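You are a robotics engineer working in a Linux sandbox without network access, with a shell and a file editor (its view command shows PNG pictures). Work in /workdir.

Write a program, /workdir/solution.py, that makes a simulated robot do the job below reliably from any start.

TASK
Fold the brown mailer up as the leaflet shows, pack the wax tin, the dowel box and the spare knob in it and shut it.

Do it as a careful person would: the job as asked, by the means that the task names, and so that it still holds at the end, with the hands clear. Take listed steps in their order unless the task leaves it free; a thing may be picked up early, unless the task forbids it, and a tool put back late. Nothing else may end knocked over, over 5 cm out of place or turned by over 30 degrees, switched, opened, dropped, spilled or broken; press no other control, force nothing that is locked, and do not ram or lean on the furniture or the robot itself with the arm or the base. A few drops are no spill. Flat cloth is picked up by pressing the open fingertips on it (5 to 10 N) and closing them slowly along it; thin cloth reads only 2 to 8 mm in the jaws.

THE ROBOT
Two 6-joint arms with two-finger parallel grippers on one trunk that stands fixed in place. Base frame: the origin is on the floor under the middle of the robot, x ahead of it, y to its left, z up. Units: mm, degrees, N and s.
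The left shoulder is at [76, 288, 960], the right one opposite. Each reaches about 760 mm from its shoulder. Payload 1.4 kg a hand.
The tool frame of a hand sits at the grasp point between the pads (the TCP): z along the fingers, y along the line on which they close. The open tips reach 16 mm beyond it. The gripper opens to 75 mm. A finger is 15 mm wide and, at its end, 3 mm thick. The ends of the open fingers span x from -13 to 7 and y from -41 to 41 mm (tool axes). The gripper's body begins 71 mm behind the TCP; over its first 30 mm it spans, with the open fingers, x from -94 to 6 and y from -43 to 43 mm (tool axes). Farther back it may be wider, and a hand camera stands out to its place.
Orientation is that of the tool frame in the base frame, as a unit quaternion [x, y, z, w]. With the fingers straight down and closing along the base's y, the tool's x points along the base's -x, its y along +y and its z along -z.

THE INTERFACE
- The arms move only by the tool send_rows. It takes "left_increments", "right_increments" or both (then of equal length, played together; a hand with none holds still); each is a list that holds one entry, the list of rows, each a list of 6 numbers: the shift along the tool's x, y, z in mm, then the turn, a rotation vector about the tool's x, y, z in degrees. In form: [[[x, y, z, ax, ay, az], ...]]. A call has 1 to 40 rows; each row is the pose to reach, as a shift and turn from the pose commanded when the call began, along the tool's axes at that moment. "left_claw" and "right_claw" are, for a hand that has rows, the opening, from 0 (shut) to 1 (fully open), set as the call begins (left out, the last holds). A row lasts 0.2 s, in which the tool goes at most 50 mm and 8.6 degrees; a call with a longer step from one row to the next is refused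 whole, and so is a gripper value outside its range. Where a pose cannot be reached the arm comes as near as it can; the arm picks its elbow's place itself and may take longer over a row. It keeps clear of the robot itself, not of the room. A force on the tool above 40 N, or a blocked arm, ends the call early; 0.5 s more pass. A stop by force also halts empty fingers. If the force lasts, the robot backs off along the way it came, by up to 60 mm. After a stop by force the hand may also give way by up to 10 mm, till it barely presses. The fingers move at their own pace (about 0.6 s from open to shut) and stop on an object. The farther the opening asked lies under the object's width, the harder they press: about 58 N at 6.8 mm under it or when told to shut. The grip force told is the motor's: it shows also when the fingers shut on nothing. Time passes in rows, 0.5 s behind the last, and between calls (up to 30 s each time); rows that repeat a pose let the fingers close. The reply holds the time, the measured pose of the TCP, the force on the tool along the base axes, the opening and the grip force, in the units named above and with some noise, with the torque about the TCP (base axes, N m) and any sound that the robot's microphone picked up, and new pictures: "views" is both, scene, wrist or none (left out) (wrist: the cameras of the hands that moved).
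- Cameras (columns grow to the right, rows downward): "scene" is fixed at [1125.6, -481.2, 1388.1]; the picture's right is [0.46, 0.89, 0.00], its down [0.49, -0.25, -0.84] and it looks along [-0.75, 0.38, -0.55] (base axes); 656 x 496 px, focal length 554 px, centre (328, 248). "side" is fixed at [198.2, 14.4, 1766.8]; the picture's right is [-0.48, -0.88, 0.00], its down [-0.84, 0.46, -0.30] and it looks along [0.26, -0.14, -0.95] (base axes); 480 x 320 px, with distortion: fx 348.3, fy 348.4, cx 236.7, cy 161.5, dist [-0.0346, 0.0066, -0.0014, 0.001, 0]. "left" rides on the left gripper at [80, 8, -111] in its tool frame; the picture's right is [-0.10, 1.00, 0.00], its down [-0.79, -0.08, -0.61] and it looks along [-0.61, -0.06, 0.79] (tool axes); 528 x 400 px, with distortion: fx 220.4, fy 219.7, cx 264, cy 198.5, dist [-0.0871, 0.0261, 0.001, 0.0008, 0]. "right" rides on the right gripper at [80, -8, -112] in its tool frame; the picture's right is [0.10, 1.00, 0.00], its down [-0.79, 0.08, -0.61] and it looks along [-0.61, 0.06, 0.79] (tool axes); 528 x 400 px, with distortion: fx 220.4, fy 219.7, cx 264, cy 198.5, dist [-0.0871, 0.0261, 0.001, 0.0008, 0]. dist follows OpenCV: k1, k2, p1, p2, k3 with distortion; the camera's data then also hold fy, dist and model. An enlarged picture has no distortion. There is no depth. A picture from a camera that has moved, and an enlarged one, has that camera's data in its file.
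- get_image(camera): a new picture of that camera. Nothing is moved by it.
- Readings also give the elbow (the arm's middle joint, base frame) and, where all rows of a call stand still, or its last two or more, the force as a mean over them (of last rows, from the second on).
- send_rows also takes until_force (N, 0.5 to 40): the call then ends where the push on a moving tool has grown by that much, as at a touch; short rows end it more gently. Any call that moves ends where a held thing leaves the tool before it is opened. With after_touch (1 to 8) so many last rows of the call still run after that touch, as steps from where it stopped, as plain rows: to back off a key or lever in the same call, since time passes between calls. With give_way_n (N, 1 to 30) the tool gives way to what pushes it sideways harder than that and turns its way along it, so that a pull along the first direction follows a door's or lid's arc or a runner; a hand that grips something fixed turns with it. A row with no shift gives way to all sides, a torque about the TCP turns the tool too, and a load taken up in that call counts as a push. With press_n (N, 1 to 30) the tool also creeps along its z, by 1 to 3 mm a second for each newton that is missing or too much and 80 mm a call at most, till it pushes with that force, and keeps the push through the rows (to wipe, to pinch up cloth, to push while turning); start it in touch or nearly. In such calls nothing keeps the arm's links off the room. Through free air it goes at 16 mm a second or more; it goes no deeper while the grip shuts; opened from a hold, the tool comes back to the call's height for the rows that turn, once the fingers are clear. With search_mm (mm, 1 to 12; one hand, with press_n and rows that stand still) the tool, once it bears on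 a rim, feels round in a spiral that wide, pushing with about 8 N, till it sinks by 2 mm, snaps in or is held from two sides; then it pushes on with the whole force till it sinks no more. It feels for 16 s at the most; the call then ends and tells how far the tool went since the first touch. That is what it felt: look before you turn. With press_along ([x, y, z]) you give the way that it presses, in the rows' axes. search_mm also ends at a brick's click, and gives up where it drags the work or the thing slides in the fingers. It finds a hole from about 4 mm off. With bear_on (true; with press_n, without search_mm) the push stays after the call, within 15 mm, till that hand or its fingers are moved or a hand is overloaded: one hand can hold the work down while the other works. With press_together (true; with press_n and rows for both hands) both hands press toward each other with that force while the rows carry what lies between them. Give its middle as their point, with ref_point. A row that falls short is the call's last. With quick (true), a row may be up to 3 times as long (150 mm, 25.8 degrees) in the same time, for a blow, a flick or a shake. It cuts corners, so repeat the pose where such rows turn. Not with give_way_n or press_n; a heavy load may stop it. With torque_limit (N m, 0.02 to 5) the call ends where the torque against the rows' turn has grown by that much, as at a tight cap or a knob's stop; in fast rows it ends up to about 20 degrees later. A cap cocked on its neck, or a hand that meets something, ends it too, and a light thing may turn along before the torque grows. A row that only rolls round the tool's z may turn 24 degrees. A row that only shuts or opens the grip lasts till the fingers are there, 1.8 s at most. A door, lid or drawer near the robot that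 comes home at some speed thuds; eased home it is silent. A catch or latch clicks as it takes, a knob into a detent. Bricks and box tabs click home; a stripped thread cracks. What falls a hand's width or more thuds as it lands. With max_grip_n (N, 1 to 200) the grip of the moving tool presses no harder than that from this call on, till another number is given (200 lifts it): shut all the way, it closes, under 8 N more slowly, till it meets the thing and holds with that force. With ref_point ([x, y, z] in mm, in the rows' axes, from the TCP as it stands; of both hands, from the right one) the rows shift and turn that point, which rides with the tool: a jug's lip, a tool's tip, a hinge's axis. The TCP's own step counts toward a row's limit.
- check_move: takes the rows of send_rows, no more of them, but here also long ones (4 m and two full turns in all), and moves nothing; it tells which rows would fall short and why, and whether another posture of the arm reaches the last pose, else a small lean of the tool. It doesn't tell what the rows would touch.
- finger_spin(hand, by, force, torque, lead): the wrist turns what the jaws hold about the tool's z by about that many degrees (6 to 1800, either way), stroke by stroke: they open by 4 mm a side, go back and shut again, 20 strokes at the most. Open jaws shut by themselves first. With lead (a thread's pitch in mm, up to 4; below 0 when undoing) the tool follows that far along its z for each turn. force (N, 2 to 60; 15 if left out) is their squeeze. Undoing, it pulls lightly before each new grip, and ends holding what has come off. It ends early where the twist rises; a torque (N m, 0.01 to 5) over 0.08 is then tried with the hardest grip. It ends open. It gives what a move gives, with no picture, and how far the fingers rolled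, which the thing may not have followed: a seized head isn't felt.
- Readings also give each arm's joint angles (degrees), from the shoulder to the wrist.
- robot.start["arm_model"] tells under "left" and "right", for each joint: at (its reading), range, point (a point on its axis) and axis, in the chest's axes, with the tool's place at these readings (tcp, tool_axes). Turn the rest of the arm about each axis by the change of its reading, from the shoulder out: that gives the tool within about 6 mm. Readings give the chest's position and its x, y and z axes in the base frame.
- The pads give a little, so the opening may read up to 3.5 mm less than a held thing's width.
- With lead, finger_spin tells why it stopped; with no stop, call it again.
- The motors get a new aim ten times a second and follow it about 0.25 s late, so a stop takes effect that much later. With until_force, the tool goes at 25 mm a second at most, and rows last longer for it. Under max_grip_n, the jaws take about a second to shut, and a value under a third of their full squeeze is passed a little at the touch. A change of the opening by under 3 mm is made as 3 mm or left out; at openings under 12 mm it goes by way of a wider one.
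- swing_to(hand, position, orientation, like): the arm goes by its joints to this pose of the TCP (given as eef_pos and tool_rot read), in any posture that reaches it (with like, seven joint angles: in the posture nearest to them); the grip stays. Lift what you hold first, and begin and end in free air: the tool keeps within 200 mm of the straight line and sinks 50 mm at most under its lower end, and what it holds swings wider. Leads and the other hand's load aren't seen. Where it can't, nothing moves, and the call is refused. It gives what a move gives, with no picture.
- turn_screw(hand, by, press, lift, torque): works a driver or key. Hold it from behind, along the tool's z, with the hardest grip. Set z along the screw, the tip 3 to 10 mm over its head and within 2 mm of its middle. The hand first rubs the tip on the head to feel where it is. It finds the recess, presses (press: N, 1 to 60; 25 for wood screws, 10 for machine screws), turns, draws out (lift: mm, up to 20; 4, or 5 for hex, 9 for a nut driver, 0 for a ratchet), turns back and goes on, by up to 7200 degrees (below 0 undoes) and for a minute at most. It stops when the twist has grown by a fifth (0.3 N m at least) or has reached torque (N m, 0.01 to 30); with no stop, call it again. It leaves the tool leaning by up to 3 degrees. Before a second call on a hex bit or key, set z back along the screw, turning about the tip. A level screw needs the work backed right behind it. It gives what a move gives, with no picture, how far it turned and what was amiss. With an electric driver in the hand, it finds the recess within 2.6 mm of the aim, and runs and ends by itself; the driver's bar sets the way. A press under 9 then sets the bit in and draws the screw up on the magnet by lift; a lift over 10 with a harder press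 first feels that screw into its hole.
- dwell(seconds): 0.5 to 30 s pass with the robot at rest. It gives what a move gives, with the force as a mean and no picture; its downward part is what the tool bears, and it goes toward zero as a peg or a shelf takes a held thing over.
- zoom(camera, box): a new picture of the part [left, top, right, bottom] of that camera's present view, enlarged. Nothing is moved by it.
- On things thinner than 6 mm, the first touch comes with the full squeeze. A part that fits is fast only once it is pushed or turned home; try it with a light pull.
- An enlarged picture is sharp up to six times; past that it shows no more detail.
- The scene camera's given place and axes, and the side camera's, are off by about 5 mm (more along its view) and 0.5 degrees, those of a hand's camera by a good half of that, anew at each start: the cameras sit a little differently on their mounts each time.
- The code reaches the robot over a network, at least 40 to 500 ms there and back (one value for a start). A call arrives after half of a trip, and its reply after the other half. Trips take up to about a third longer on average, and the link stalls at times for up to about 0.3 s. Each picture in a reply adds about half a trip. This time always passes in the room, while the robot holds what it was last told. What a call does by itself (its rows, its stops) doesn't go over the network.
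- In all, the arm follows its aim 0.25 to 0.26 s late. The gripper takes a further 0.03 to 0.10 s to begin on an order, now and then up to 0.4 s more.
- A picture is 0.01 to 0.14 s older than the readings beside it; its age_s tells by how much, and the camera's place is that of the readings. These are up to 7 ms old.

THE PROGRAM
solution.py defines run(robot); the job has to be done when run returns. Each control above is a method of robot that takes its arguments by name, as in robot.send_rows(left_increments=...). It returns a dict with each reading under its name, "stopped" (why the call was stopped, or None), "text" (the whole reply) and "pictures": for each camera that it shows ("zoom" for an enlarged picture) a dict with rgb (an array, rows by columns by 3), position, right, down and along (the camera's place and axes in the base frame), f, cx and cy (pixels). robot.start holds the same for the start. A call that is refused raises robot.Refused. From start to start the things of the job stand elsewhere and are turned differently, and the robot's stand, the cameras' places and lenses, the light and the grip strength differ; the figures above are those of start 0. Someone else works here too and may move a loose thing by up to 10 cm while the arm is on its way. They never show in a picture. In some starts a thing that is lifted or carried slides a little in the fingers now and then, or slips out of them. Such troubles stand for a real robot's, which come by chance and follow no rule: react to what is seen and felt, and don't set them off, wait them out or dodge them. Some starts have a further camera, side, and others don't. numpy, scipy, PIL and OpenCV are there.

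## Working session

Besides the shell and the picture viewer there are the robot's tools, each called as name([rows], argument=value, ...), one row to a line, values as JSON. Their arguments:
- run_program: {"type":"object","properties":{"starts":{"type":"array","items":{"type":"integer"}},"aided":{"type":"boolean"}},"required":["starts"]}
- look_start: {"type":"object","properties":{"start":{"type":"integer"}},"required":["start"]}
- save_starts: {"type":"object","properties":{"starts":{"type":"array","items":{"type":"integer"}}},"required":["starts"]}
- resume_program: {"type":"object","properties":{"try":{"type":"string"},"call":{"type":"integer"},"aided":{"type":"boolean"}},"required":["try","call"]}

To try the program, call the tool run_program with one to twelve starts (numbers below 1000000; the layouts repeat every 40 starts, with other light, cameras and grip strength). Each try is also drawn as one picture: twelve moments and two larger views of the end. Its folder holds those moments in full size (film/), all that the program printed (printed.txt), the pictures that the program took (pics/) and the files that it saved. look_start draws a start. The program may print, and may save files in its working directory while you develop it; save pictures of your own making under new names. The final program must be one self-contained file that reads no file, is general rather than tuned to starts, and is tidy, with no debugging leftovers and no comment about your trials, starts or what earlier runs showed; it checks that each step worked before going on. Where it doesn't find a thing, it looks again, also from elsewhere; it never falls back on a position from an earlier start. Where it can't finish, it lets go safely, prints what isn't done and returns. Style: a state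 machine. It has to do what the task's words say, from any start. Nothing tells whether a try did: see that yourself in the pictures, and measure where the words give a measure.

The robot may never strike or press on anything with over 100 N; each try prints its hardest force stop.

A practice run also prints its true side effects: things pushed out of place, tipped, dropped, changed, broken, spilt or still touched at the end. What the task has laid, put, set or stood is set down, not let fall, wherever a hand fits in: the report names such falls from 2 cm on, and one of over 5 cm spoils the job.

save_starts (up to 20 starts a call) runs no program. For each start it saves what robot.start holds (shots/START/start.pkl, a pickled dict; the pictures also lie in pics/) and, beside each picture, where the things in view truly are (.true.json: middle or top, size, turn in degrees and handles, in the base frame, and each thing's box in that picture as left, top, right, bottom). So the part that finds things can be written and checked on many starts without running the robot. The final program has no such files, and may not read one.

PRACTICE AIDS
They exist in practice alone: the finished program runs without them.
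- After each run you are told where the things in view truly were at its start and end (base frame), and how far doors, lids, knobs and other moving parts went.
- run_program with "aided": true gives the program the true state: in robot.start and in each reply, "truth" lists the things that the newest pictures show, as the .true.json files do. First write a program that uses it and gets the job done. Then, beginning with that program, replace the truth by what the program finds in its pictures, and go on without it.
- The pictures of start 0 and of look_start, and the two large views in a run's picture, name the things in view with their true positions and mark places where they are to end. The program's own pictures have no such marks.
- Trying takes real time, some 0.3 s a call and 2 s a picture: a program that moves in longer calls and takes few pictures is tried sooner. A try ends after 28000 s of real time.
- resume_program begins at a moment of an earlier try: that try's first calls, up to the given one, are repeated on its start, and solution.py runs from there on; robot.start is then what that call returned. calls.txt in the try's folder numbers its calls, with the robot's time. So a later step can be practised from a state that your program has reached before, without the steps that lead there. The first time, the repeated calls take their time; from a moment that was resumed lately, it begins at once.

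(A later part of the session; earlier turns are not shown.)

```bash
cd /workdir && ls && wc -l src/*.py dev/aid.py dev/exp.py && cat dev/exp.py
```

```text
dev
pics
runs
shots
solution.py
src
start0
   402 src/10_rig.py
    85 src/20_sight.py
   307 src/22_mailer.py
    79 src/24_things.py
   132 src/26_eyes.py
   509 src/30_steps.py
   494 src/40_job.py
   142 dev/aid.py
     5 dev/exp.py
  2155 total
def run(robot):
    Dev.override = False; Dev.fine = .35
    job = resume(robot, '073_start44', 293)
    filmed('latch_side', 'side scene', 40)
    job.sides(); job.sides()
```

```bash
cd /workdir && cat src/00*.py src/10_rig.py
```

```text
"""Folds a roll-end mailer from its flat blank, packs three things in it and shuts it.

Lengths are in mm, angles in degrees and forces in N. The mailer's own frame has its
origin under the middle of the base, y toward the lid and z up.
"""
import copy
import re
from collections import Counter, namedtuple
from functools import partial

import cv2
import numpy as np
from scipy.linalg import block_diag
from scipy.ndimage import minimum_filter
from scipy.spatial.distance import cdist
from scipy.spatial.transform import Rotation

X, Y, Z = np.eye(3)
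RAD = np.pi / 180
LEFT, RIGHT = HANDS = ('left', 'right')
OTHER = {LEFT: RIGHT, RIGHT: LEFT}
OUTWARD = {LEFT: 1, RIGHT: -1}
TABLE = 740.  # the height of the table's top


class Trouble(Exception):
    """A step did not come out as it should."""


# ------------------------------------------------------------------ geometry

def vec(*parts):
    return np.array(parts, float)


def unit(v):
    return np.asarray(v, float) / np.linalg.norm(v)


def sin(degrees):
    return np.sin(degrees * RAD)


def cos(degrees):
    return np.cos(degrees * RAD)


def wrap(degrees):
    return (degrees + 180) % 360 - 180


def skew(v):
    return np.array([[0, -v[2], v[1]], [v[2], 0, -v[0]], [-v[1], v[0], 0]], float)


def spin(rotation_vector):
    """The matrix of a rotation vector given in degrees."""
    return cv2.Rodrigues(np.asarray(rotation_vector, float) * RAD)[0]


def turn_of(matrix):
    return Rotation.from_matrix(matrix).as_rotvec(degrees=True)


def upright(camera):
    """The hand with its fingers down and its camera toward that bearing."""
    return spin(camera * Z) @ np.diag([1., -1, -1])


def blend(a, b, share):
    return a[0] + (b[0] - a[0]) * share, a[1] @ spin(turn_of(a[1].T @ b[1]) * share)


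class Place:
    """A frame that lies on the table."""

    def __init__(self, x, y, yaw):
        self.origin, self.yaw, self.axes = vec(x, y, TABLE), yaw, spin(yaw * Z)

    def at(self, x, y, z=0.):
        return self.origin + self.axes @ vec(x, y, z)

    def along(self, x, y, z=0.):
        return self.axes @ vec(x, y, z)

    def local(self, points):
        return (points - self.origin) @ self.axes

    def hand(self, lean_x, lean_y, camera):
        """A hand that leans toward x, then toward y, with its camera toward that bearing."""
        return self.axes @ spin(-lean_y * X) @ spin(lean_x * Y) @ upright(camera)


# ------------------------------------------------------------------ the arms

TIP = vec(0, 0, 16)
OPEN = 75.
JOINTS = [0, 1, 3, 4, 5, 6]
STIFFNESS = vec(450, 400, 400, 11, 11, 11)  # N m per radian
BEAM = vec(-200, -435, 800), vec(165, 435, 860)  # the corners of the beam that bears the arms
FINGER_BALLS = np.array([(0, 2, 9, 8), (-12, 4, -14, 15), (-30, 6, -38, 21)])  # x, y, z and radius
HAND_BALLS = np.array([(-20, 20, -76, 32), (-20, -20, -76, 32), (-68, 20, -76, 32), (-68, -20, -76, 32),
                       (-44, 0, -125, 32), (-44, 0, -170, 34), (35, 0, -122, 12), (88, 0, -119, 24)])

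# Where a point of the hand is to be, and the force that the hand is to meet there.
Aim = namedtuple('Aim', 'at axes force point', defaults=(np.zeros(3), TIP))


class Arm:
    """One arm's kinematics, and how far the real arm lies from what its motors read."""

    def __init__(self, model, chest):
        self.home = vec(*model['at'])[JOINTS] * RAD
        self.limits = np.array(model['range'])[JOINTS] * RAD
        self.limits[2, 0] = 30 * RAD  # a straighter elbow spoils the reading of force
        self.pivots = np.array(model['point'])[JOINTS] + chest
        self.shafts = np.array([unit(model['axis'][k]) for k in JOINTS])
        self.skews = [skew(shaft) for shaft in self.shafts]
        self.tcp = vec(*model['tcp']) + chest
        self.tool = Rotation.from_matrix(np.array(model['tool_axes']).T).as_matrix()
        self.errors = np.zeros(24)  # joint zeros, arm mount, sag by joint, camera mount; six of each

    def forward(self, q):
        axes, shift = np.eye(3), np.zeros(3)
        pivots, shafts = np.zeros((2, 6, 3))
        for k, (angle, cross) in enumerate(zip(q - self.home, self.skews)):
            pivots[k], shafts[k] = axes @ self.pivots[k] + shift, axes @ self.shafts[k]
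            axes = axes + axes @ (np.sin(angle) * cross + (1 - np.cos(angle)) * cross @ cross)
            shift = pivots[k] - axes @ self.pivots[k]
        tcp = axes @ self.tcp + shift
        return tcp, axes @ self.tool, np.vstack([np.cross(shafts, tcp - pivots).T, shafts.T]), pivots

    def inverse(self, tcp, axes, q=None):
        """The joint angles for a pose, or the nearest to it, and whether they reach it."""
        if q is None:
            wrist = tcp + axes @ vec(-44, 0, -166) - self.pivots[0]
            bearing = np.arctan2(wrist[1], wrist[0]) / RAD
            roll = wrap(np.arctan2(axes[1, 0], axes[0, 0]) / RAD - bearing - 180)
            q = vec(bearing * self.shafts[0, 2], 30, 90, 55, 90, roll * self.shafts[5, 2]) * RAD
        for _ in range(40):
            now, now_axes, jacobian, _ = self.forward(q)
            miss = np.r_[tcp - now, 200 * RAD * turn_of(axes @ now_axes.T)]
            if np.abs(miss).max() < .02:
                return q, True
            jacobian[3:] *= 200
            change = np.linalg.solve(jacobian.T @ jacobian + 4 * np.eye(6), jacobian.T @ miss)
            q = q + change * min(1, .5 / np.abs(change).max())
        return q, False

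    def margin(self, q):
        """The degrees that are left to the nearest limit of a joint."""
        return min((q - self.limits[:, 0]).min(), (self.limits[:, 1] - q).min()) / RAD

    def balls(self, q, width):
        """The middles and radii of balls that hold the fingers, the hand, the wrist and the forearm."""
        (tcp, axes), (_, _, jacobian, pivots) = self.true_pose(q), self.forward(q)
        finger = FINGER_BALLS + (0, width / 2, 0, 0)
        hand = np.r_[finger, finger * (1, -1, 1, 1), HAND_BALLS]
        motor = tcp + axes @ vec(-44, 0, -166) + 72 * jacobian[3:, 4]
        forearm = np.linspace(pivots[3], pivots[2], 5)
        return np.r_[tcp + hand[:, :3] @ axes.T, [motor], forearm], np.r_[hand[:, 3], [40] * 6]

    def sensitivity(self, q):
        """How the TCP shifts and turns with each of the arm's own errors."""
        tcp, axes, jacobian, pivots = self.forward(q)
        joints = np.vstack([jacobian[:3] * RAD, jacobian[3:]])
        mount = np.eye(6)
        mount[:3, 3:] = -skew(tcp - self.pivots[0]) * RAD
        weight = tcp + axes @ vec(-30, 0, -110)
        load = (jacobian[3:].T * np.cross(weight - pivots, -Z)).sum(1) / 100
        return np.hstack([joints, mount, joints * load])

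    def error(self, q):
        error = self.sensitivity(q) @ self.errors[:18]
        return error[:3], spin(error[3:])

    def posture(self, tcp, axes, q=None):
        """What the motors read when the hand truly has this pose, and their margin."""
        shift, twist = self.error(self.inverse(tcp, axes, q)[0])
        q, reached = self.inverse(tcp - shift, twist.T @ axes, q)
        return q, self.margin(q) if reached else -99.

    def true_pose(self, q):
        (tcp, axes, _, _), (shift, twist) = self.forward(q), self.error(q)
        return tcp + shift, twist @ axes

    def command(self, tcp, axes, force, moment, q):
        """The pose to ask for, so that the hand truly comes to this one against that load."""
        q, margin = self.posture(tcp, axes, q)
        if margin < 0:
            raise Trouble(f'a hand cannot reach {tcp.round()}')
        give = self.forward(q)[2].T @ np.r_[force, moment] / 1000 / STIFFNESS
        return *self.forward(q - give)[:2], q


class Rig:
    """The robot, moved and read in true poses."""

    def __init__(self, robot):
        self.robot, self.reading = robot, robot.start
        chest = vec(*robot.start['chest position'])
        self.arms = {hand: Arm(robot.start['arm_model'][hand], chest) for hand in HANDS}
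        self.sent, self.goal = {}, {}
        self.adrift = set()  # the hands whose commanded pose is only known roughly
        self.loaded = set()  # the hands that carry a thing
        self.obstacles = np.zeros((0, 3))  # points of what stands on the table
        self.clicks = 0  # how many have been heard
        for hand in HANDS:
            self.settle(hand)

    def call(self, control, **arguments):
        reply = getattr(self.robot, control)(**arguments)
        if 'left_eef_pos' in reply:
            self.reading = reply
        self.clicks += ''.join(re.findall('heard:.*', reply['text'])).count('click')
        return reply

    def joints(self, hand):
        return vec(*self.reading[hand + '_joint angles'])[JOINTS] * RAD

    def width(self, hand):
        return self.reading[hand + '_gripper_width']

    def force(self, hand):
        return vec(*self.reading[hand + '_force'])

    def read_pose(self, hand, reading=None):
        reading = reading or self.reading
        return vec(*reading[hand + '_eef_pos']), Rotation.from_quat(reading[hand + '_tool_rot']).as_matrix()

    def pose(self, hand):
        tcp, axes = self.read_pose(hand)
        shift, twist = self.arms[hand].error(self.joints(hand))
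        return tcp + shift, twist @ axes

    def here(self, hand, point=TIP):
        tcp, axes = self.pose(hand)
        return Aim(tcp + axes @ point, axes, point=point)

    def settle(self, hand):
        """Takes the measured pose as the commanded one, as the robot does after a stop."""
        self.sent[hand], self.goal[hand] = self.read_pose(hand), self.here(hand)
        self.adrift.add(hand)

    def postures(self, hand, aims, q=None):
        """The joint angles for each of these aims, and the least margin to a joint's limit."""
        postures, least = [], 180
        for aim in aims:
            q, margin = self.arms[hand].posture(aim.at - aim.axes @ aim.point, aim.axes, q)
            postures.append(q)
            least = min(least, margin)
        return postures, least

    def reaches(self, hand, aims):
        return self.postures(hand, aims)[1]

    def room(self, hand, q, width, obstacles):
        """For each of the arm's balls, how far it is from the beam and from these points."""
        middles, radii = self.arms[hand].balls(q, width)
        room = np.linalg.norm(middles - np.clip(middles, *BEAM), axis=1)
        if len(obstacles):
            room = np.minimum(room, cdist(middles, obstacles).min(1))
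        return room - radii

    def line(self, hand, start, end):
        """Aims on the way that the joints take most simply, straightened where the arm can follow."""
        (first,), _ = self.postures(hand, [start])
        (last,), _ = self.postures(hand, [end])
        count = 2 + int(max(np.linalg.norm(end.at - start.at) / 40, np.abs(last - first).max() / RAD / 12))
        shares = np.linspace(0, 1, count)[1:-1]
        poses = [self.arms[hand].true_pose(first + (last - first) * share) for share in shares]
        curved = [Aim(tcp + axes @ end.point, axes, point=end.point) for tcp, axes in poses]
        straight = [aim._replace(at=start.at + (end.at - start.at) * share) for aim, share in zip(curved, shares)]
        return (straight if self.reaches(hand, straight) > 3 else curved) + [end]

    def route(self, hand, end, width, company=True):
        """The shortest of a few ways to the aim that keeps clear of things, or else the clearest."""
        start, other = self.here(hand, end.point), OTHER[hand]
        width = max(self.width(hand), width or 0)
        middles, radii = self.arms[other].balls(self.joints(other), self.width(other))

        def room(aims):
            postures, margin = self.postures(hand, aims, self.joints(hand) if aims[0] is start else None)
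            least = np.inf if margin > 1 else -1000
            for q in postures:
                own, sizes = self.arms[hand].balls(q, width)
                apart = (cdist(own, middles) - radii - sizes[:, None]).min() if company else np.inf
                least = min(least, self.room(hand, q, width, self.obstacles).min(), apart,
                            (own[:, 2] - sizes).min() - TABLE)
            return least

        def gates(aim):
            shifts = -80 * aim.axes[:, 2], 130 * Z, vec(0, 140 * OUTWARD[hand], 50)
            return [[]] + [[aim._replace(at=aim.at + by)] for by in shifts]

        enough, best = min(22, room([start]), room([end])) - 2, (-np.inf, None)
        choices = [[start, *first, *second, end] for first in gates(start) for second in gates(end)]
        for stops in sorted(choices, key=lambda stops: sum(
                40 + np.linalg.norm(a.at - b.at) for a, b in zip(stops, stops[1:]))):
            way = [aim for a, b in zip(stops, stops[1:]) for aim in self.line(hand, a, b)]
            best = max(best, (room([start] + way), way), key=lambda pair: pair[0])
            if best[0] > enough:
                break
        return best[1]

    def swing(self, hand, aim, width=None, hold=0):
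        """Goes to the aim through free air."""
        self.go(hand, *self.route(hand, aim, width), width=width, step=45, turn=8.2, hold=hold)

    def swing_apart(self, aims):
        """Takes the hands, opened, to aims on their own sides."""
        ways = {hand: self.route(hand, aim, None, len(aims) == 1) for hand, aim in aims.items()}
        self.move(ways, step=45, turn=8.2)
        self.move({hand: [aim] for hand, aim in aims.items()}, dict.fromkeys(aims, OPEN), hold=1, max_grip_n=200)
        for hand in self.adrift & set(aims):
            tcp, axes = self.sent[hand]
            self.call('swing_to', hand=hand, position=tcp.tolist(), like=list(self.reading[hand + '_joint angles']),
                      orientation=Rotation.from_matrix(axes).as_quat().tolist())
            self.adrift.discard(hand)

    def move(self, ways, widths={}, step=30, turn=6, hold=0, **options):
        """Leads each hand through its aims, both in step, and sets the jaws as it begins."""
        legs = max(map(len, ways.values()))
        ways = {hand: [self.goal[hand]] + way + way[-1:] * (legs - len(way)) for hand, way in ways.items()}
        q = {hand: self.joints(hand) for hand in ways}
        rows = []
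        for leg in range(legs):
            ends, count = {}, 1
            for hand, way in ways.items():
                a, b = way[leg:leg + 2]
                start = a.at + a.axes @ (b.point - a.point)
                ends[hand] = (start, a.axes), (b.at, b.axes)
                count = max(count, np.linalg.norm(b.at - start) / step, np.linalg.norm(b.force - a.force) / 7,
                            np.linalg.norm(turn_of(a.axes.T @ b.axes)) / turn)
            for share in np.linspace(0, 1, int(np.ceil(count)) + 1)[1:]:
                rows.append({})
                for hand, way in ways.items():
                    a, b = way[leg:leg + 2]
                    at, axes = blend(*ends[hand], share)
                    force, lever = a.force + (b.force - a.force) * share, axes @ b.point
                    *rows[-1][hand], q[hand] = self.arms[hand].command(
                        at - lever, axes, force, np.cross(lever, force), q[hand])
        self.goal.update({hand: way[-1] for hand, way in ways.items()})
        options.update({hand + '_claw': float(np.clip(width / OPEN, 0, 1)) for hand, width in widths.items()})
        self.play(rows + rows[-1:] * hold, options)

    def subdivide(self, rows):
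        """The rows with as many more between them as the limit on a step asks for."""
        fine = [self.sent]
        for row in rows:
            last = fine[-1]
            count = max(max(np.linalg.norm(pose[0] - last[hand][0]) / 48,
                            np.linalg.norm(turn_of(last[hand][1].T @ pose[1])) / 8.3) for hand, pose in row.items())
            fine += [{hand: blend(last[hand], pose, share) for hand, pose in row.items()}
                     for share in np.linspace(0, 1, int(count) + 2)[1:]]
        return fine[1:]

    def play(self, rows, options):
        """Sends the rows. Card that slides out of loose jaws is no reason to give up."""
        hands = list(rows[0])
        while rows:
            rows = self.subdivide(rows)
            part, rows = rows[:40], rows[40:]
            for hand in hands:
                tcp, axes = self.sent[hand]
                options[hand + '_increments'] = [[np.r_[(row[hand][0] - tcp) @ axes,
                                                        turn_of(axes.T @ row[hand][1])].tolist() for row in part]]
            reply = self.call('send_rows', **options)
            self.sent.update(part[-1])
            slid = re.search(r'row (\d+).*left the tool', reply['stopped'] or '')
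            if slid and not self.loaded & set(hands):
                self.sent.update({hand: self.read_pose(hand) for hand in HANDS})
                self.adrift.update(HANDS)
                rows = part[max(0, int(slid[1]) - 1):] + rows
            elif reply['stopped'] or re.search('out of reach|passed its limit', reply['text']):
                for hand in HANDS:
                    self.settle(hand)
                raise Trouble(f'a move was stopped ({reply["stopped"] or "out of reach"})')

    def go(self, hand, *aims, width=None, **options):
        self.move({hand: list(aims) or [self.goal[hand]]}, {} if width is None else {hand: width}, **options)

    def insist(self, hand, way):
        """Adds to the push along that way what the hand lacks to get to its aim, and tells how much that is."""
        aim = self.goal[hand]
        levers = self.arms[hand].forward(self.joints(hand))[2].T @ np.r_[way, np.cross(aim.axes @ aim.point, way)]
        lag = (aim.at - self.here(hand, aim.point).at) @ way
        more = np.clip(1000 * lag / (levers ** 2 / STIFFNESS).sum(), -4, 4)
        self.go(hand, aim._replace(force=aim.force - more * way), hold=1)
        return more

    def grip(self, hand, width, force=200, hold=3):
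        self.go(hand, width=width, hold=hold, max_grip_n=force)

    def dwell(self, seconds):
        self.call('dwell', seconds=seconds)

    def shift(self, hand, by, **options):
        self.go(hand, self.goal[hand]._replace(at=self.goal[hand].at + by, force=np.zeros(3)), **options)

    def park(self, hand):
        self.swing(hand, Aim(vec(260, 470 * OUTWARD[hand], 930), upright(180)))cat: 'src/00*.py': No such file or directory
```

```bash
cd /workdir && cat src/20_sight.py src/22_mailer.py
```

```text
# ------------------------------------------------------------------ pictures

CARD_TINT = .17  # by how much the card is browner than the table
GREY_TINT = -.12  # what is less brown than this is neither card nor table


def grid(*ranges):
    """All combinations of the values in these ranges, one in each row."""
    return np.stack(np.meshgrid(*ranges, indexing='ij'), -1).reshape(-1, len(ranges))


def around(middle, reach, step):
    count = int(np.ceil(reach / step))
    return middle + step * np.arange(-count, count + 1)


def ramp(values, zero, one):
    return np.clip((values - zero) / (one - zero), 0, 1)


def sample(image, pixels, outside=0.):
    """The image's values at these pixels."""
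    flat = pixels.reshape(-1, 2).astype(np.float32)
    rows = np.concatenate([flat, np.zeros((-len(flat) % 1024, 2), np.float32)]).reshape(-1, 1024, 2)
    values = cv2.remap(image, rows, None, cv2.INTER_LINEAR, borderValue=outside)
    return values.ravel()[:len(flat)].reshape(pixels.shape[:-1])


class Sight:
    """An undistorted picture, whose colours are told as logarithms against the table's."""

    def __init__(self, camera, picture, table_tint=None):
        self.camera, self.position = camera, vec(*picture['position'])
        self.axes = Rotation.from_matrix(np.array([picture[axis] for axis in ('right', 'down', 'along')]).T).as_matrix()
        self.lens = np.array([[picture['f'], 0, picture['cx'] - .5],
                              [0, picture.get('fy', picture['f']), picture['cy'] - .5], [0, 0, 1]])
        rgb = cv2.undistort(np.ascontiguousarray(picture['rgb']), self.lens, vec(*picture.get('dist', [0] * 5)))
        red, green, blue = cv2.split(np.log(cv2.GaussianBlur(rgb.astype(np.float32), (0, 0), .8) + 4))
        light, red, yellow = (red + green + blue) / 3, red - green, green - blue
        tint = 1.5 * red + .5 * yellow
        self.table_tint = self.commonest_tint(tint, light) if table_tint is None else table_tint
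        table = (abs(tint - self.table_tint) < .04) & (light > 3.8)
        self.light, self.red, self.yellow = (
            image - (float(np.median(image[table])) if table.any() else 0.) for image in (light, red, yellow))
        self.tint = tint - float(self.table_tint)
        self.card = np.where(self.tint > GREY_TINT, 2 * ramp(self.tint, .04, .13) - 1, np.float32(0))

    def commonest_tint(self, tint, light):
        """The table's tint: that which, together with the card's, covers most of the table."""
        pixels = self.project(grid(np.arange(320, 660, 6), np.arange(-500, 500, 6), [TABLE]))
        tints = sample(tint, pixels)[sample(light, pixels) > 3.8]
        levels = np.arange(-.1, .8, .005)[:, None]
        count = lambda level: np.exp(-((tints - level) / .025) ** 2).sum(1)
        return levels[np.argmax(count(levels) + .7 * count(levels + CARD_TINT)), 0]

    def nudge(self, by):
        self.position, self.axes = self.position + by[:3], spin(by[3:]) @ self.axes

    def project(self, points):
        rays = (points - self.position) @ (self.axes @ self.lens.T)
        return rays[..., :2] / np.maximum(rays[..., 2:], 1e-3)

    def rays(self, pixels):
        """The lines of sight through these pixels, each 1 mm deep."""
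        return np.c_[pixels, np.ones(len(pixels))] @ (self.axes @ np.linalg.inv(self.lens)).T


def sweep(evidence, xs, ys, yaws):
    """The best of these places for a thing, and its score there.

    Each piece of evidence is a sight, an image of it, points of the thing and their weights.
    """
    shifts, best = grid(xs, ys, [TABLE]).astype(np.float32), (-np.inf, None)
    for yaw in yaws:
        turn, scores = spin(yaw * Z), np.zeros(len(shifts))
        for sight, image, points, weights in evidence:
            matrix = sight.axes @ sight.lens.T
            rays = (((shifts - sight.position) @ matrix).astype(np.float32)[:, None]
                    + (points @ turn.T @ matrix).astype(np.float32))
            scores += sample(image, rays[..., :2] / np.maximum(rays[..., 2:], 1e-3)) @ weights
        if scores.max() > best[0]:
            best = scores.max(), Place(*shifts[np.argmax(scores), :2], yaw)
    return best[1], best[0]


# ------------------------------------------------------------------ seeing the mailer

FRONT, BACK, LID, TUCK = 'front wall', 'back wall', 'lid', 'tuck flap'
FRONT_EAR, BACK_EAR, WING, OUTER, TOP, INNER = 'front ear', 'back ear', 'wing', 'outer wall', 'wall top', 'inner wall'
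Panel = namedtuple('Panel', 'parent pivot axis outline')


def cut_panels():
    """The blank's panels, each with its crease. Those that come in pairs are named with their side."""
    def both_sides(half):
        return [(x, y) for x, y in half] + [(-x, y) for x, y in half[::-1]]

    corner = [(61.3 + 22 * cos(angle), 247.2 + 22 * sin(angle)) for angle in range(0, 91, 18)]
    notch = [(11 * cos(angle), 11 * sin(angle) - 109.3) for angle in (0, 45, 80)]
    ear = [(93.4, 57.7), (143, 57.7), (145.5, 60.5), (145.5, 92), (120, 106), (93.4, 108.5)]
    wing = [(87.4, 216), (133.4, 200), (133.4, 165), (130, 152), (122, 139), (112, 125.5), (100, 115.5), (87.4, 111)]
    panels = {'base': Panel(None, None, None, both_sides([(95.7, -56), (95.7, 56)])),
              FRONT: Panel('base', -56 * Y, -X, both_sides([(93.4, -56), (93.4, -109.3)] + notch)),
              BACK: Panel('base', 56 * Y, X, both_sides([(93.4, 56), (93.4, 110.1)])),
              LID: Panel(BACK, 110.1 * Y, X, both_sides([(87.4, 110.1), (87.4, 219.6)])),
              TUCK: Panel(LID, 219.6 * Y, X, both_sides([(83.3, 219.6)] + corner))}
    for side in (1, -1):
        for name, parent, outline in (
                (FRONT_EAR, FRONT, [(x, -y) for x, y in ear]), (BACK_EAR, BACK, ear), (WING, LID, wing),
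                (OUTER, 'base', [(95.7, -56), (149.8, -56), (149.8, 56), (95.7, 56)]),
                (TOP, (OUTER, side), [(149.8, -54), (154.6, -54), (154.6, 54), (149.8, 54)]),
                (INNER, (TOP, side), [(154.6, -53.5), (207.7, -51), (207.7, 51), (154.6, 53.5)])):
            panels[name, side] = Panel(parent, side * outline[0][0] * X, -side * Y, [(side * x, y) for x, y in outline])
    return panels


class Blank:
    """The flat blank as the cameras need it: a map of its panels and points along their edges."""

    CORNER = vec(-215, -115)

    def __init__(self, spacing=7):
        self.panels = cut_panels()
        self.index = {name: k for k, name in enumerate(self.panels)}
        self.moves = np.eye(len(self.panels))  # which panel goes along with which crease
        self.map = np.full((780, 860), -1, np.int16)
        edges = []
        for k, panel in enumerate(self.panels.values()):
            if panel.parent:
                self.moves[k] += self.moves[self.index[panel.parent]]
            outline = np.array(panel.outline, np.float32)
            cv2.fillPoly(self.map, [np.rint((outline - self.CORNER) * 2).astype(np.int32)], k)
            turning = np.sign(cv2.contourArea(outline, oriented=True))
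            for start, end in zip(outline, np.roll(outline, -1, 0)):
                count, (dx, dy) = round(np.linalg.norm(end - start) / spacing), turning * unit(end - start)
                edges += [(k, *(start + (end - start) * (n + .5) / count), 0, dy, -dx, 0) for n in range(count)]
        edges = np.array(edges)
        self.owners, self.points, self.outward = edges[:, 0].astype(int), edges[:, 1:4], edges[:, 4:]

    def panel_at(self, points):
        cells = np.clip((points[..., :2] - self.CORNER) * 2 + .5, 0, (859, 779)).astype(int)
        return self.map[cells[..., 1], cells[..., 0]]


BLANK = Blank()
Edges = namedtuple('Edges', 'owners points pixels across scale bare')
SLACK = vec(1, 1, 1, .15, .15, .15)  # how far off a calibrated camera may be


class Mailer:
    """What is known of the mailer: x, y and yaw of its base, then the angle of each crease."""

    def __init__(self):
        self.state = np.zeros(2 + len(BLANK.panels))

    def __getitem__(self, crease):
        return self.state[2 + BLANK.index[crease]]

    def __setitem__(self, crease, angle):
        self.state[2 + BLANK.index[crease]] = angle

    @property
    def box(self):
        return Place(*self.state[:3])

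    @box.setter
    def box(self, place):
        self.state[:3] = *place.origin[:2], wrap(place.yaw)

    def frames(self):
        """The axes and the origin of the blank's frame, as each panel has carried it along."""
        axes, origins = [self.box.axes], [self.box.at(0, 0, .8)]
        for panel, angle in zip(list(BLANK.panels.values())[1:], self.state[3:]):
            parent, turn = BLANK.index[panel.parent], spin(panel.axis * angle)
            axes.append(axes[parent] @ turn)
            origins.append(origins[parent] + axes[parent] @ (panel.pivot - turn @ panel.pivot))
        return np.array(axes), np.array(origins)

    def points(self):
        """Points along the panels' edges and on their faces."""
        axes, origins = self.frames()
        points, owners = np.r_[BLANK.points, BLANK.points - 25 * BLANK.outward], np.tile(BLANK.owners, 2)
        keep = np.r_[np.ones(len(BLANK.owners), bool), (BLANK.panel_at(points) == owners)[len(BLANK.owners):]]
        return (origins[owners] + np.einsum('nij,nj->ni', axes[owners], points))[keep]

    @staticmethod
    def cast(frames, eye, rays):
        """The panel that each ray meets first, or -1, and at what depth."""
        axes, origins = frames
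        start, local = np.einsum('kij,ki->kj', axes, eye - origins)[:, None], rays @ axes
        depth = -start[..., 2] / (local[..., 2] + 1e-12)
        met = BLANK.panel_at(start + local * depth[..., None]) == np.arange(len(axes))[:, None]
        depth = np.where(met & (depth > 0), depth, np.inf)
        return np.where(np.isfinite(depth.min(0)), depth.argmin(0), -1), depth.min(0)

    def shadow(self, sight, spacing=20):
        """Points spread over the mailer as it looks from the sight's side, with weight 1, and around it, with -1."""
        way = unit(self.box.origin - sight.position)
        right = unit(np.cross(way, X))
        span = around(0, 320, spacing)
        eye = self.box.origin - 1e4 * way
        rays = self.box.origin + grid(span, span) @ np.array([right, np.cross(way, right)]) - eye
        panel, depth = self.cast(self.frames(), eye, rays)
        depth = np.where(panel >= 0, depth, minimum_filter(depth.reshape(len(span), -1), 3).ravel())
        near = np.isfinite(depth)
        return eye + rays[near] * depth[near, None], np.where(panel[near] >= 0, 1., -1.)

    def edges(self, sight, frames):
        """The points on the panels' edges that the sight should show. Bare ones have no card behind them."""
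        owners = BLANK.owners
        axes = frames[0][owners]
        points = frames[1][owners] + np.einsum('nij,nj->ni', axes, BLANK.points)
        outward, normal = np.einsum('nij,nj->ni', axes, BLANK.outward), axes[:, :, 2]
        pixels, toward = sight.project(points), points - sight.position
        along = sight.project(points + np.cross(normal, outward)) - pixels
        across = along[:, ::-1] * (1, -1) / (np.linalg.norm(along, axis=1, keepdims=True) + 1e-9)
        across *= np.sign(((sight.project(points + outward) - pixels) * across).sum(1, keepdims=True))
        depth = toward @ sight.axes[:, 2]
        facing = abs((toward * normal).sum(1)) / np.linalg.norm(toward, axis=1)
        seen = np.flatnonzero((depth > 40) & (facing > .15) & (pixels > 3).all(1)
                              & (pixels < np.array(sight.tint.shape[::-1]) - 4).all(1))
        owners, points, normal, pixels, across, depth = (
            values[seen] for values in (owners, points, normal, pixels, across, depth))
        scale = sight.lens[0, 0] / depth
        probe = across * np.maximum(2, 2 * scale)[:, None]
        panel, met = self.cast(frames, sight.position, sight.rays(np.r_[pixels - probe / 2, pixels + probe]))
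        (inner, outer), (inner_depth, _) = np.split(panel, 2), np.split(met, 2)
        stands_out = (outer < 0) | (abs((frames[0][outer, :, 2] * normal).sum(1)) < cos(20))
        seen = ((inner == owners) | (inner_depth > depth - 1)) & stands_out
        rim = .8 * normal * np.sign(((sight.project(points + normal) - pixels) * across).sum(1, keepdims=True))
        points = points + rim * (outer < 0)[:, None]
        return Edges(owners[seen], points[seen], sight.project(points[seen]), across[seen], scale[seen], outer[seen] < 0)


def trace(sight, edges, reach):
    """For each edge point: how far off across it the picture has its edge, how clearly, and whether it is hidden."""
    reach = int(max(2, reach * np.median(edges.scale)))
    width = max(3, reach // 3)
    steps = np.arange(-reach - width - 1, reach + width + 2)
    along = edges.across[:, None, ::-1] * (1, -1) * max(1.5, width / 2)
    line = edges.pixels[:, None] + edges.across[:, None] * steps[:, None]
    tint, light = (sample(image, np.array([line - along, line, line + along]), -2.).mean(0)
                   for image in (sight.tint, sight.light))

    def sides(profile):
        windows = np.lib.stride_tricks.sliding_window_view(profile, width, 1).mean(2)
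        return windows[:, :-width - 1], windows[:, width + 1:]

    (tint_in, tint_out), (light_in, light_out) = sides(tint), sides(light)
    robot = ((tint_out < GREY_TINT) & (light_out < -.35)) | (light_out < -1.5)
    contrast = np.where(edges.bare[:, None], (tint_in - tint_out) / CARD_TINT,
                        abs(light_in - light_out) / .2 * (tint_out > CARD_TINT / 2))
    contrast = contrast * ((tint_in > CARD_TINT / 2) & ~robot)
    before, peak, after = contrast[:, :-2], contrast[:, 1:-1], contrast[:, 2:]
    steps = np.arange(-reach, reach + 1)
    clarity = np.minimum(peak, 1) * ((peak >= before) & (peak >= after)) * np.exp(-.5 * (steps / reach) ** 2)
    best = np.arange(len(clarity)), clarity.argmax(1)
    fraction = .5 * (before - after)[best] / np.minimum((before - 2 * peak + after)[best], -1e-6)
    hidden = (tint_in[:, 1] < GREY_TINT) | robot[:, -2]
    return steps[best[1]] + np.clip(fraction, -.5, .5), clarity[best], hidden


def agreement(mailer, sights, reach=2.5):
    """Edge by edge, how well the sights bear the mailer out (about -1 to 1), and the panel that it belongs to."""
    frames, votes, owners = mailer.frames(), [np.zeros(0)], [np.zeros(0, int)]
    for sight in sights:
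        edges = mailer.edges(sight, frames)
        if len(edges.owners):
            _, clarity, hidden = trace(sight, edges, reach)
            clear = ramp(clarity, .15, .55)
            votes.append(np.where(edges.bare, 2 * clear - 1, clear - .3)[~hidden])
            owners.append(edges.owners[~hidden])
    return np.concatenate(votes), np.concatenate(owners)


def cover(mailer, sights):
    """The area of card that the mailer covers in the sights, less that of table, in square mm."""
    axes, origins = mailer.frames()
    corners = [origins[k] + np.array(panel.outline) @ axes[k, :, :2].T for k, panel in enumerate(BLANK.panels.values())]
    area = 0
    for sight in sights:
        mask = np.zeros(sight.card.shape, np.uint8)
        for outline in corners:
            cv2.fillPoly(mask, [np.clip(sight.project(outline) * 8, -2e4, 2e4).astype(np.int32)], 1, shift=3)
        scale = sight.lens[0, 0] / np.linalg.norm(origins[0] - sight.position)
        area += cv2.mean(sight.card, mask)[0] * cv2.countNonZero(mask) / scale ** 2
    return area


def misfit(mailer, sight, reach):
    """The offsets of the edges in pixels, their weights, and how they go with the mailer's state and the camera's."""
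    axes, origins = frames = mailer.frames()
    edges = mailer.edges(sight, frames)
    if not len(edges.owners):
        return np.zeros(0), np.zeros(0), np.zeros((0, len(mailer.state) + 6))
    offsets, clarity, _ = trace(sight, edges, reach)
    pull = np.stack([((sight.project(edges.points + axis) - edges.pixels) * edges.across).sum(1)
                     for axis in (X, Y, Z)], 1)
    turning = lambda pivot: np.cross(edges.points - pivot, pull) * RAD
    slopes = [pull[:, 0], pull[:, 1], turning(origins[0]) @ Z]
    for k, panel in list(enumerate(BLANK.panels.values()))[1:]:
        slopes.append(turning(origins[k] + axes[k] @ panel.pivot) @ axes[k] @ panel.axis * BLANK.moves[edges.owners, k])
    spread = np.maximum(.5, max(.5, reach / 3) * edges.scale)
    weights = ramp(clarity, .2, .7) * np.where(edges.bare, 1, .5)
    return offsets / spread, weights, np.c_[np.array(slopes).T, -pull, -turning(sight.position)] / spread[:, None]


def fit(mailer, sights, spread, slack, reaches):
    """Draws the mailer, and the cameras as far as their slack lets them, to the edges in the sights.

    Spread is the doubt in each part of the mailer's state. Returns the information on all that was fitted.
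    """
    size = len(mailer.state)
    prior = 1 / np.r_[spread, np.tile(slack, len(sights))] ** 2
    moved = np.zeros(len(prior))
    for reach in reaches:
        parts = [misfit(mailer, sight, reach) for sight in sights]
        offsets, weights, slopes = (np.concatenate(values) for values in zip(*parts))
        slopes = np.c_[slopes[:, :size], block_diag(*[part[2][:, size:] for part in parts])]
        step = np.zeros(len(prior))
        for tolerance in (4, 3, 2, 1.5, 1.5, 1.5):
            trust = weights / (1 + ((offsets - slopes @ step) / tolerance) ** 2) ** 2 / 5
            information = slopes.T @ (slopes * trust[:, None])
            step = np.linalg.solve(information + np.diag(prior), slopes.T @ (trust * offsets) - prior * moved)
        moved += step
        mailer.state += step[:size]
        for sight, by in zip(sights, step[size:].reshape(-1, 6)):
            sight.nudge(by)
    return information


def find_roughly(mailer, sights, reach, turn):
    """Puts the mailer where, within that reach and turn, it covers the card best."""
    evidence = []
    for sight in sights:
        points, weights = mailer.shadow(sight)
        evidence.append((sight, sight.card, mailer.box.local(points), weights))
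    while max(reach, 3 * turn) > 8:
        step, (x, y, yaw) = min(14, max(reach, 3 * turn) / 5), mailer.state[:3]
        mailer.box, _ = sweep(evidence, around(x, reach, step), around(y, reach, step), around(yaw, turn, step / 2))
        reach, turn = step, step / 2


def aim_roughly(mailer, sight, turn):
    """Turns the sight, by so much at most about each axis, so that the mailer covers the card best."""
    points, weights = mailer.shadow(sight, 14)
    turns = grid(*[around(0, turn, 1.5)] * 3)
    turned = sight.position + (points - sight.position) @ Rotation.from_rotvec(turns, degrees=True).as_matrix()
    sight.nudge(np.r_[0, 0, 0, turns[np.argmax(sample(sight.card, sight.project(turned)) @ weights)]])


def find_crease(mailer, sights, crease, low, high):
    """Sets the crease to the angle between low and high that the sights bear out best."""
    length = 160 if crease in (BACK, LID) else 50
    angles = np.linspace(low, high, 2 + int((high - low) * RAD * length / 4.5))
    scores = []
    for mailer[crease] in angles:
        scores.append(agreement(mailer, sights, 3)[0].sum() + cover(mailer, sights) / 50)
    mailer[crease] = angles[np.argmax(scores)]


def find_anywhere(mailer, sights, slack):
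    """Searches the table for the mailer, whose creases are known. Its outline looks alike from several sides."""
    found = []
    for yaw in range(0, 360, 60):
        trial, views = copy.deepcopy(mailer), [copy.copy(sight) for sight in sights]
        trial.box = Place(420, 0, yaw)
        find_roughly(trial, views, 280, 30)
        fit(trial, views, doubt(30, .1), slack, (16, 10, 6, 4))
        found.append((agreement(trial, views)[0].sum(), trial.box))
    mailer.box = max(found, key=lambda pair: pair[0])[1]


def doubt(place, creases):
    return np.r_[place, place, place / 3, np.full(len(BLANK.panels) - 1, creases)]


def track(mailer, sights, reach, creases):
    """Finds the mailer within that reach of where it is thought to be, and these creases within their ranges.

    Returns how well the sights then agree with it.
    """
    for reach in (reach, 15) if creases else (reach,):
        find_roughly(mailer, sights, reach, reach / 3)
        fit(mailer, sights, doubt(15, 1), SLACK, (8, 5, 3))
        for crease, span in creases.items():
            find_crease(mailer, sights, crease, *span)
    fit(mailer, sights, doubt(10, 4), SLACK, (5, 3, 2, 2))
    votes, _ = agreement(mailer, sights)
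    return votes.sum() / (len(votes) + 20)
```

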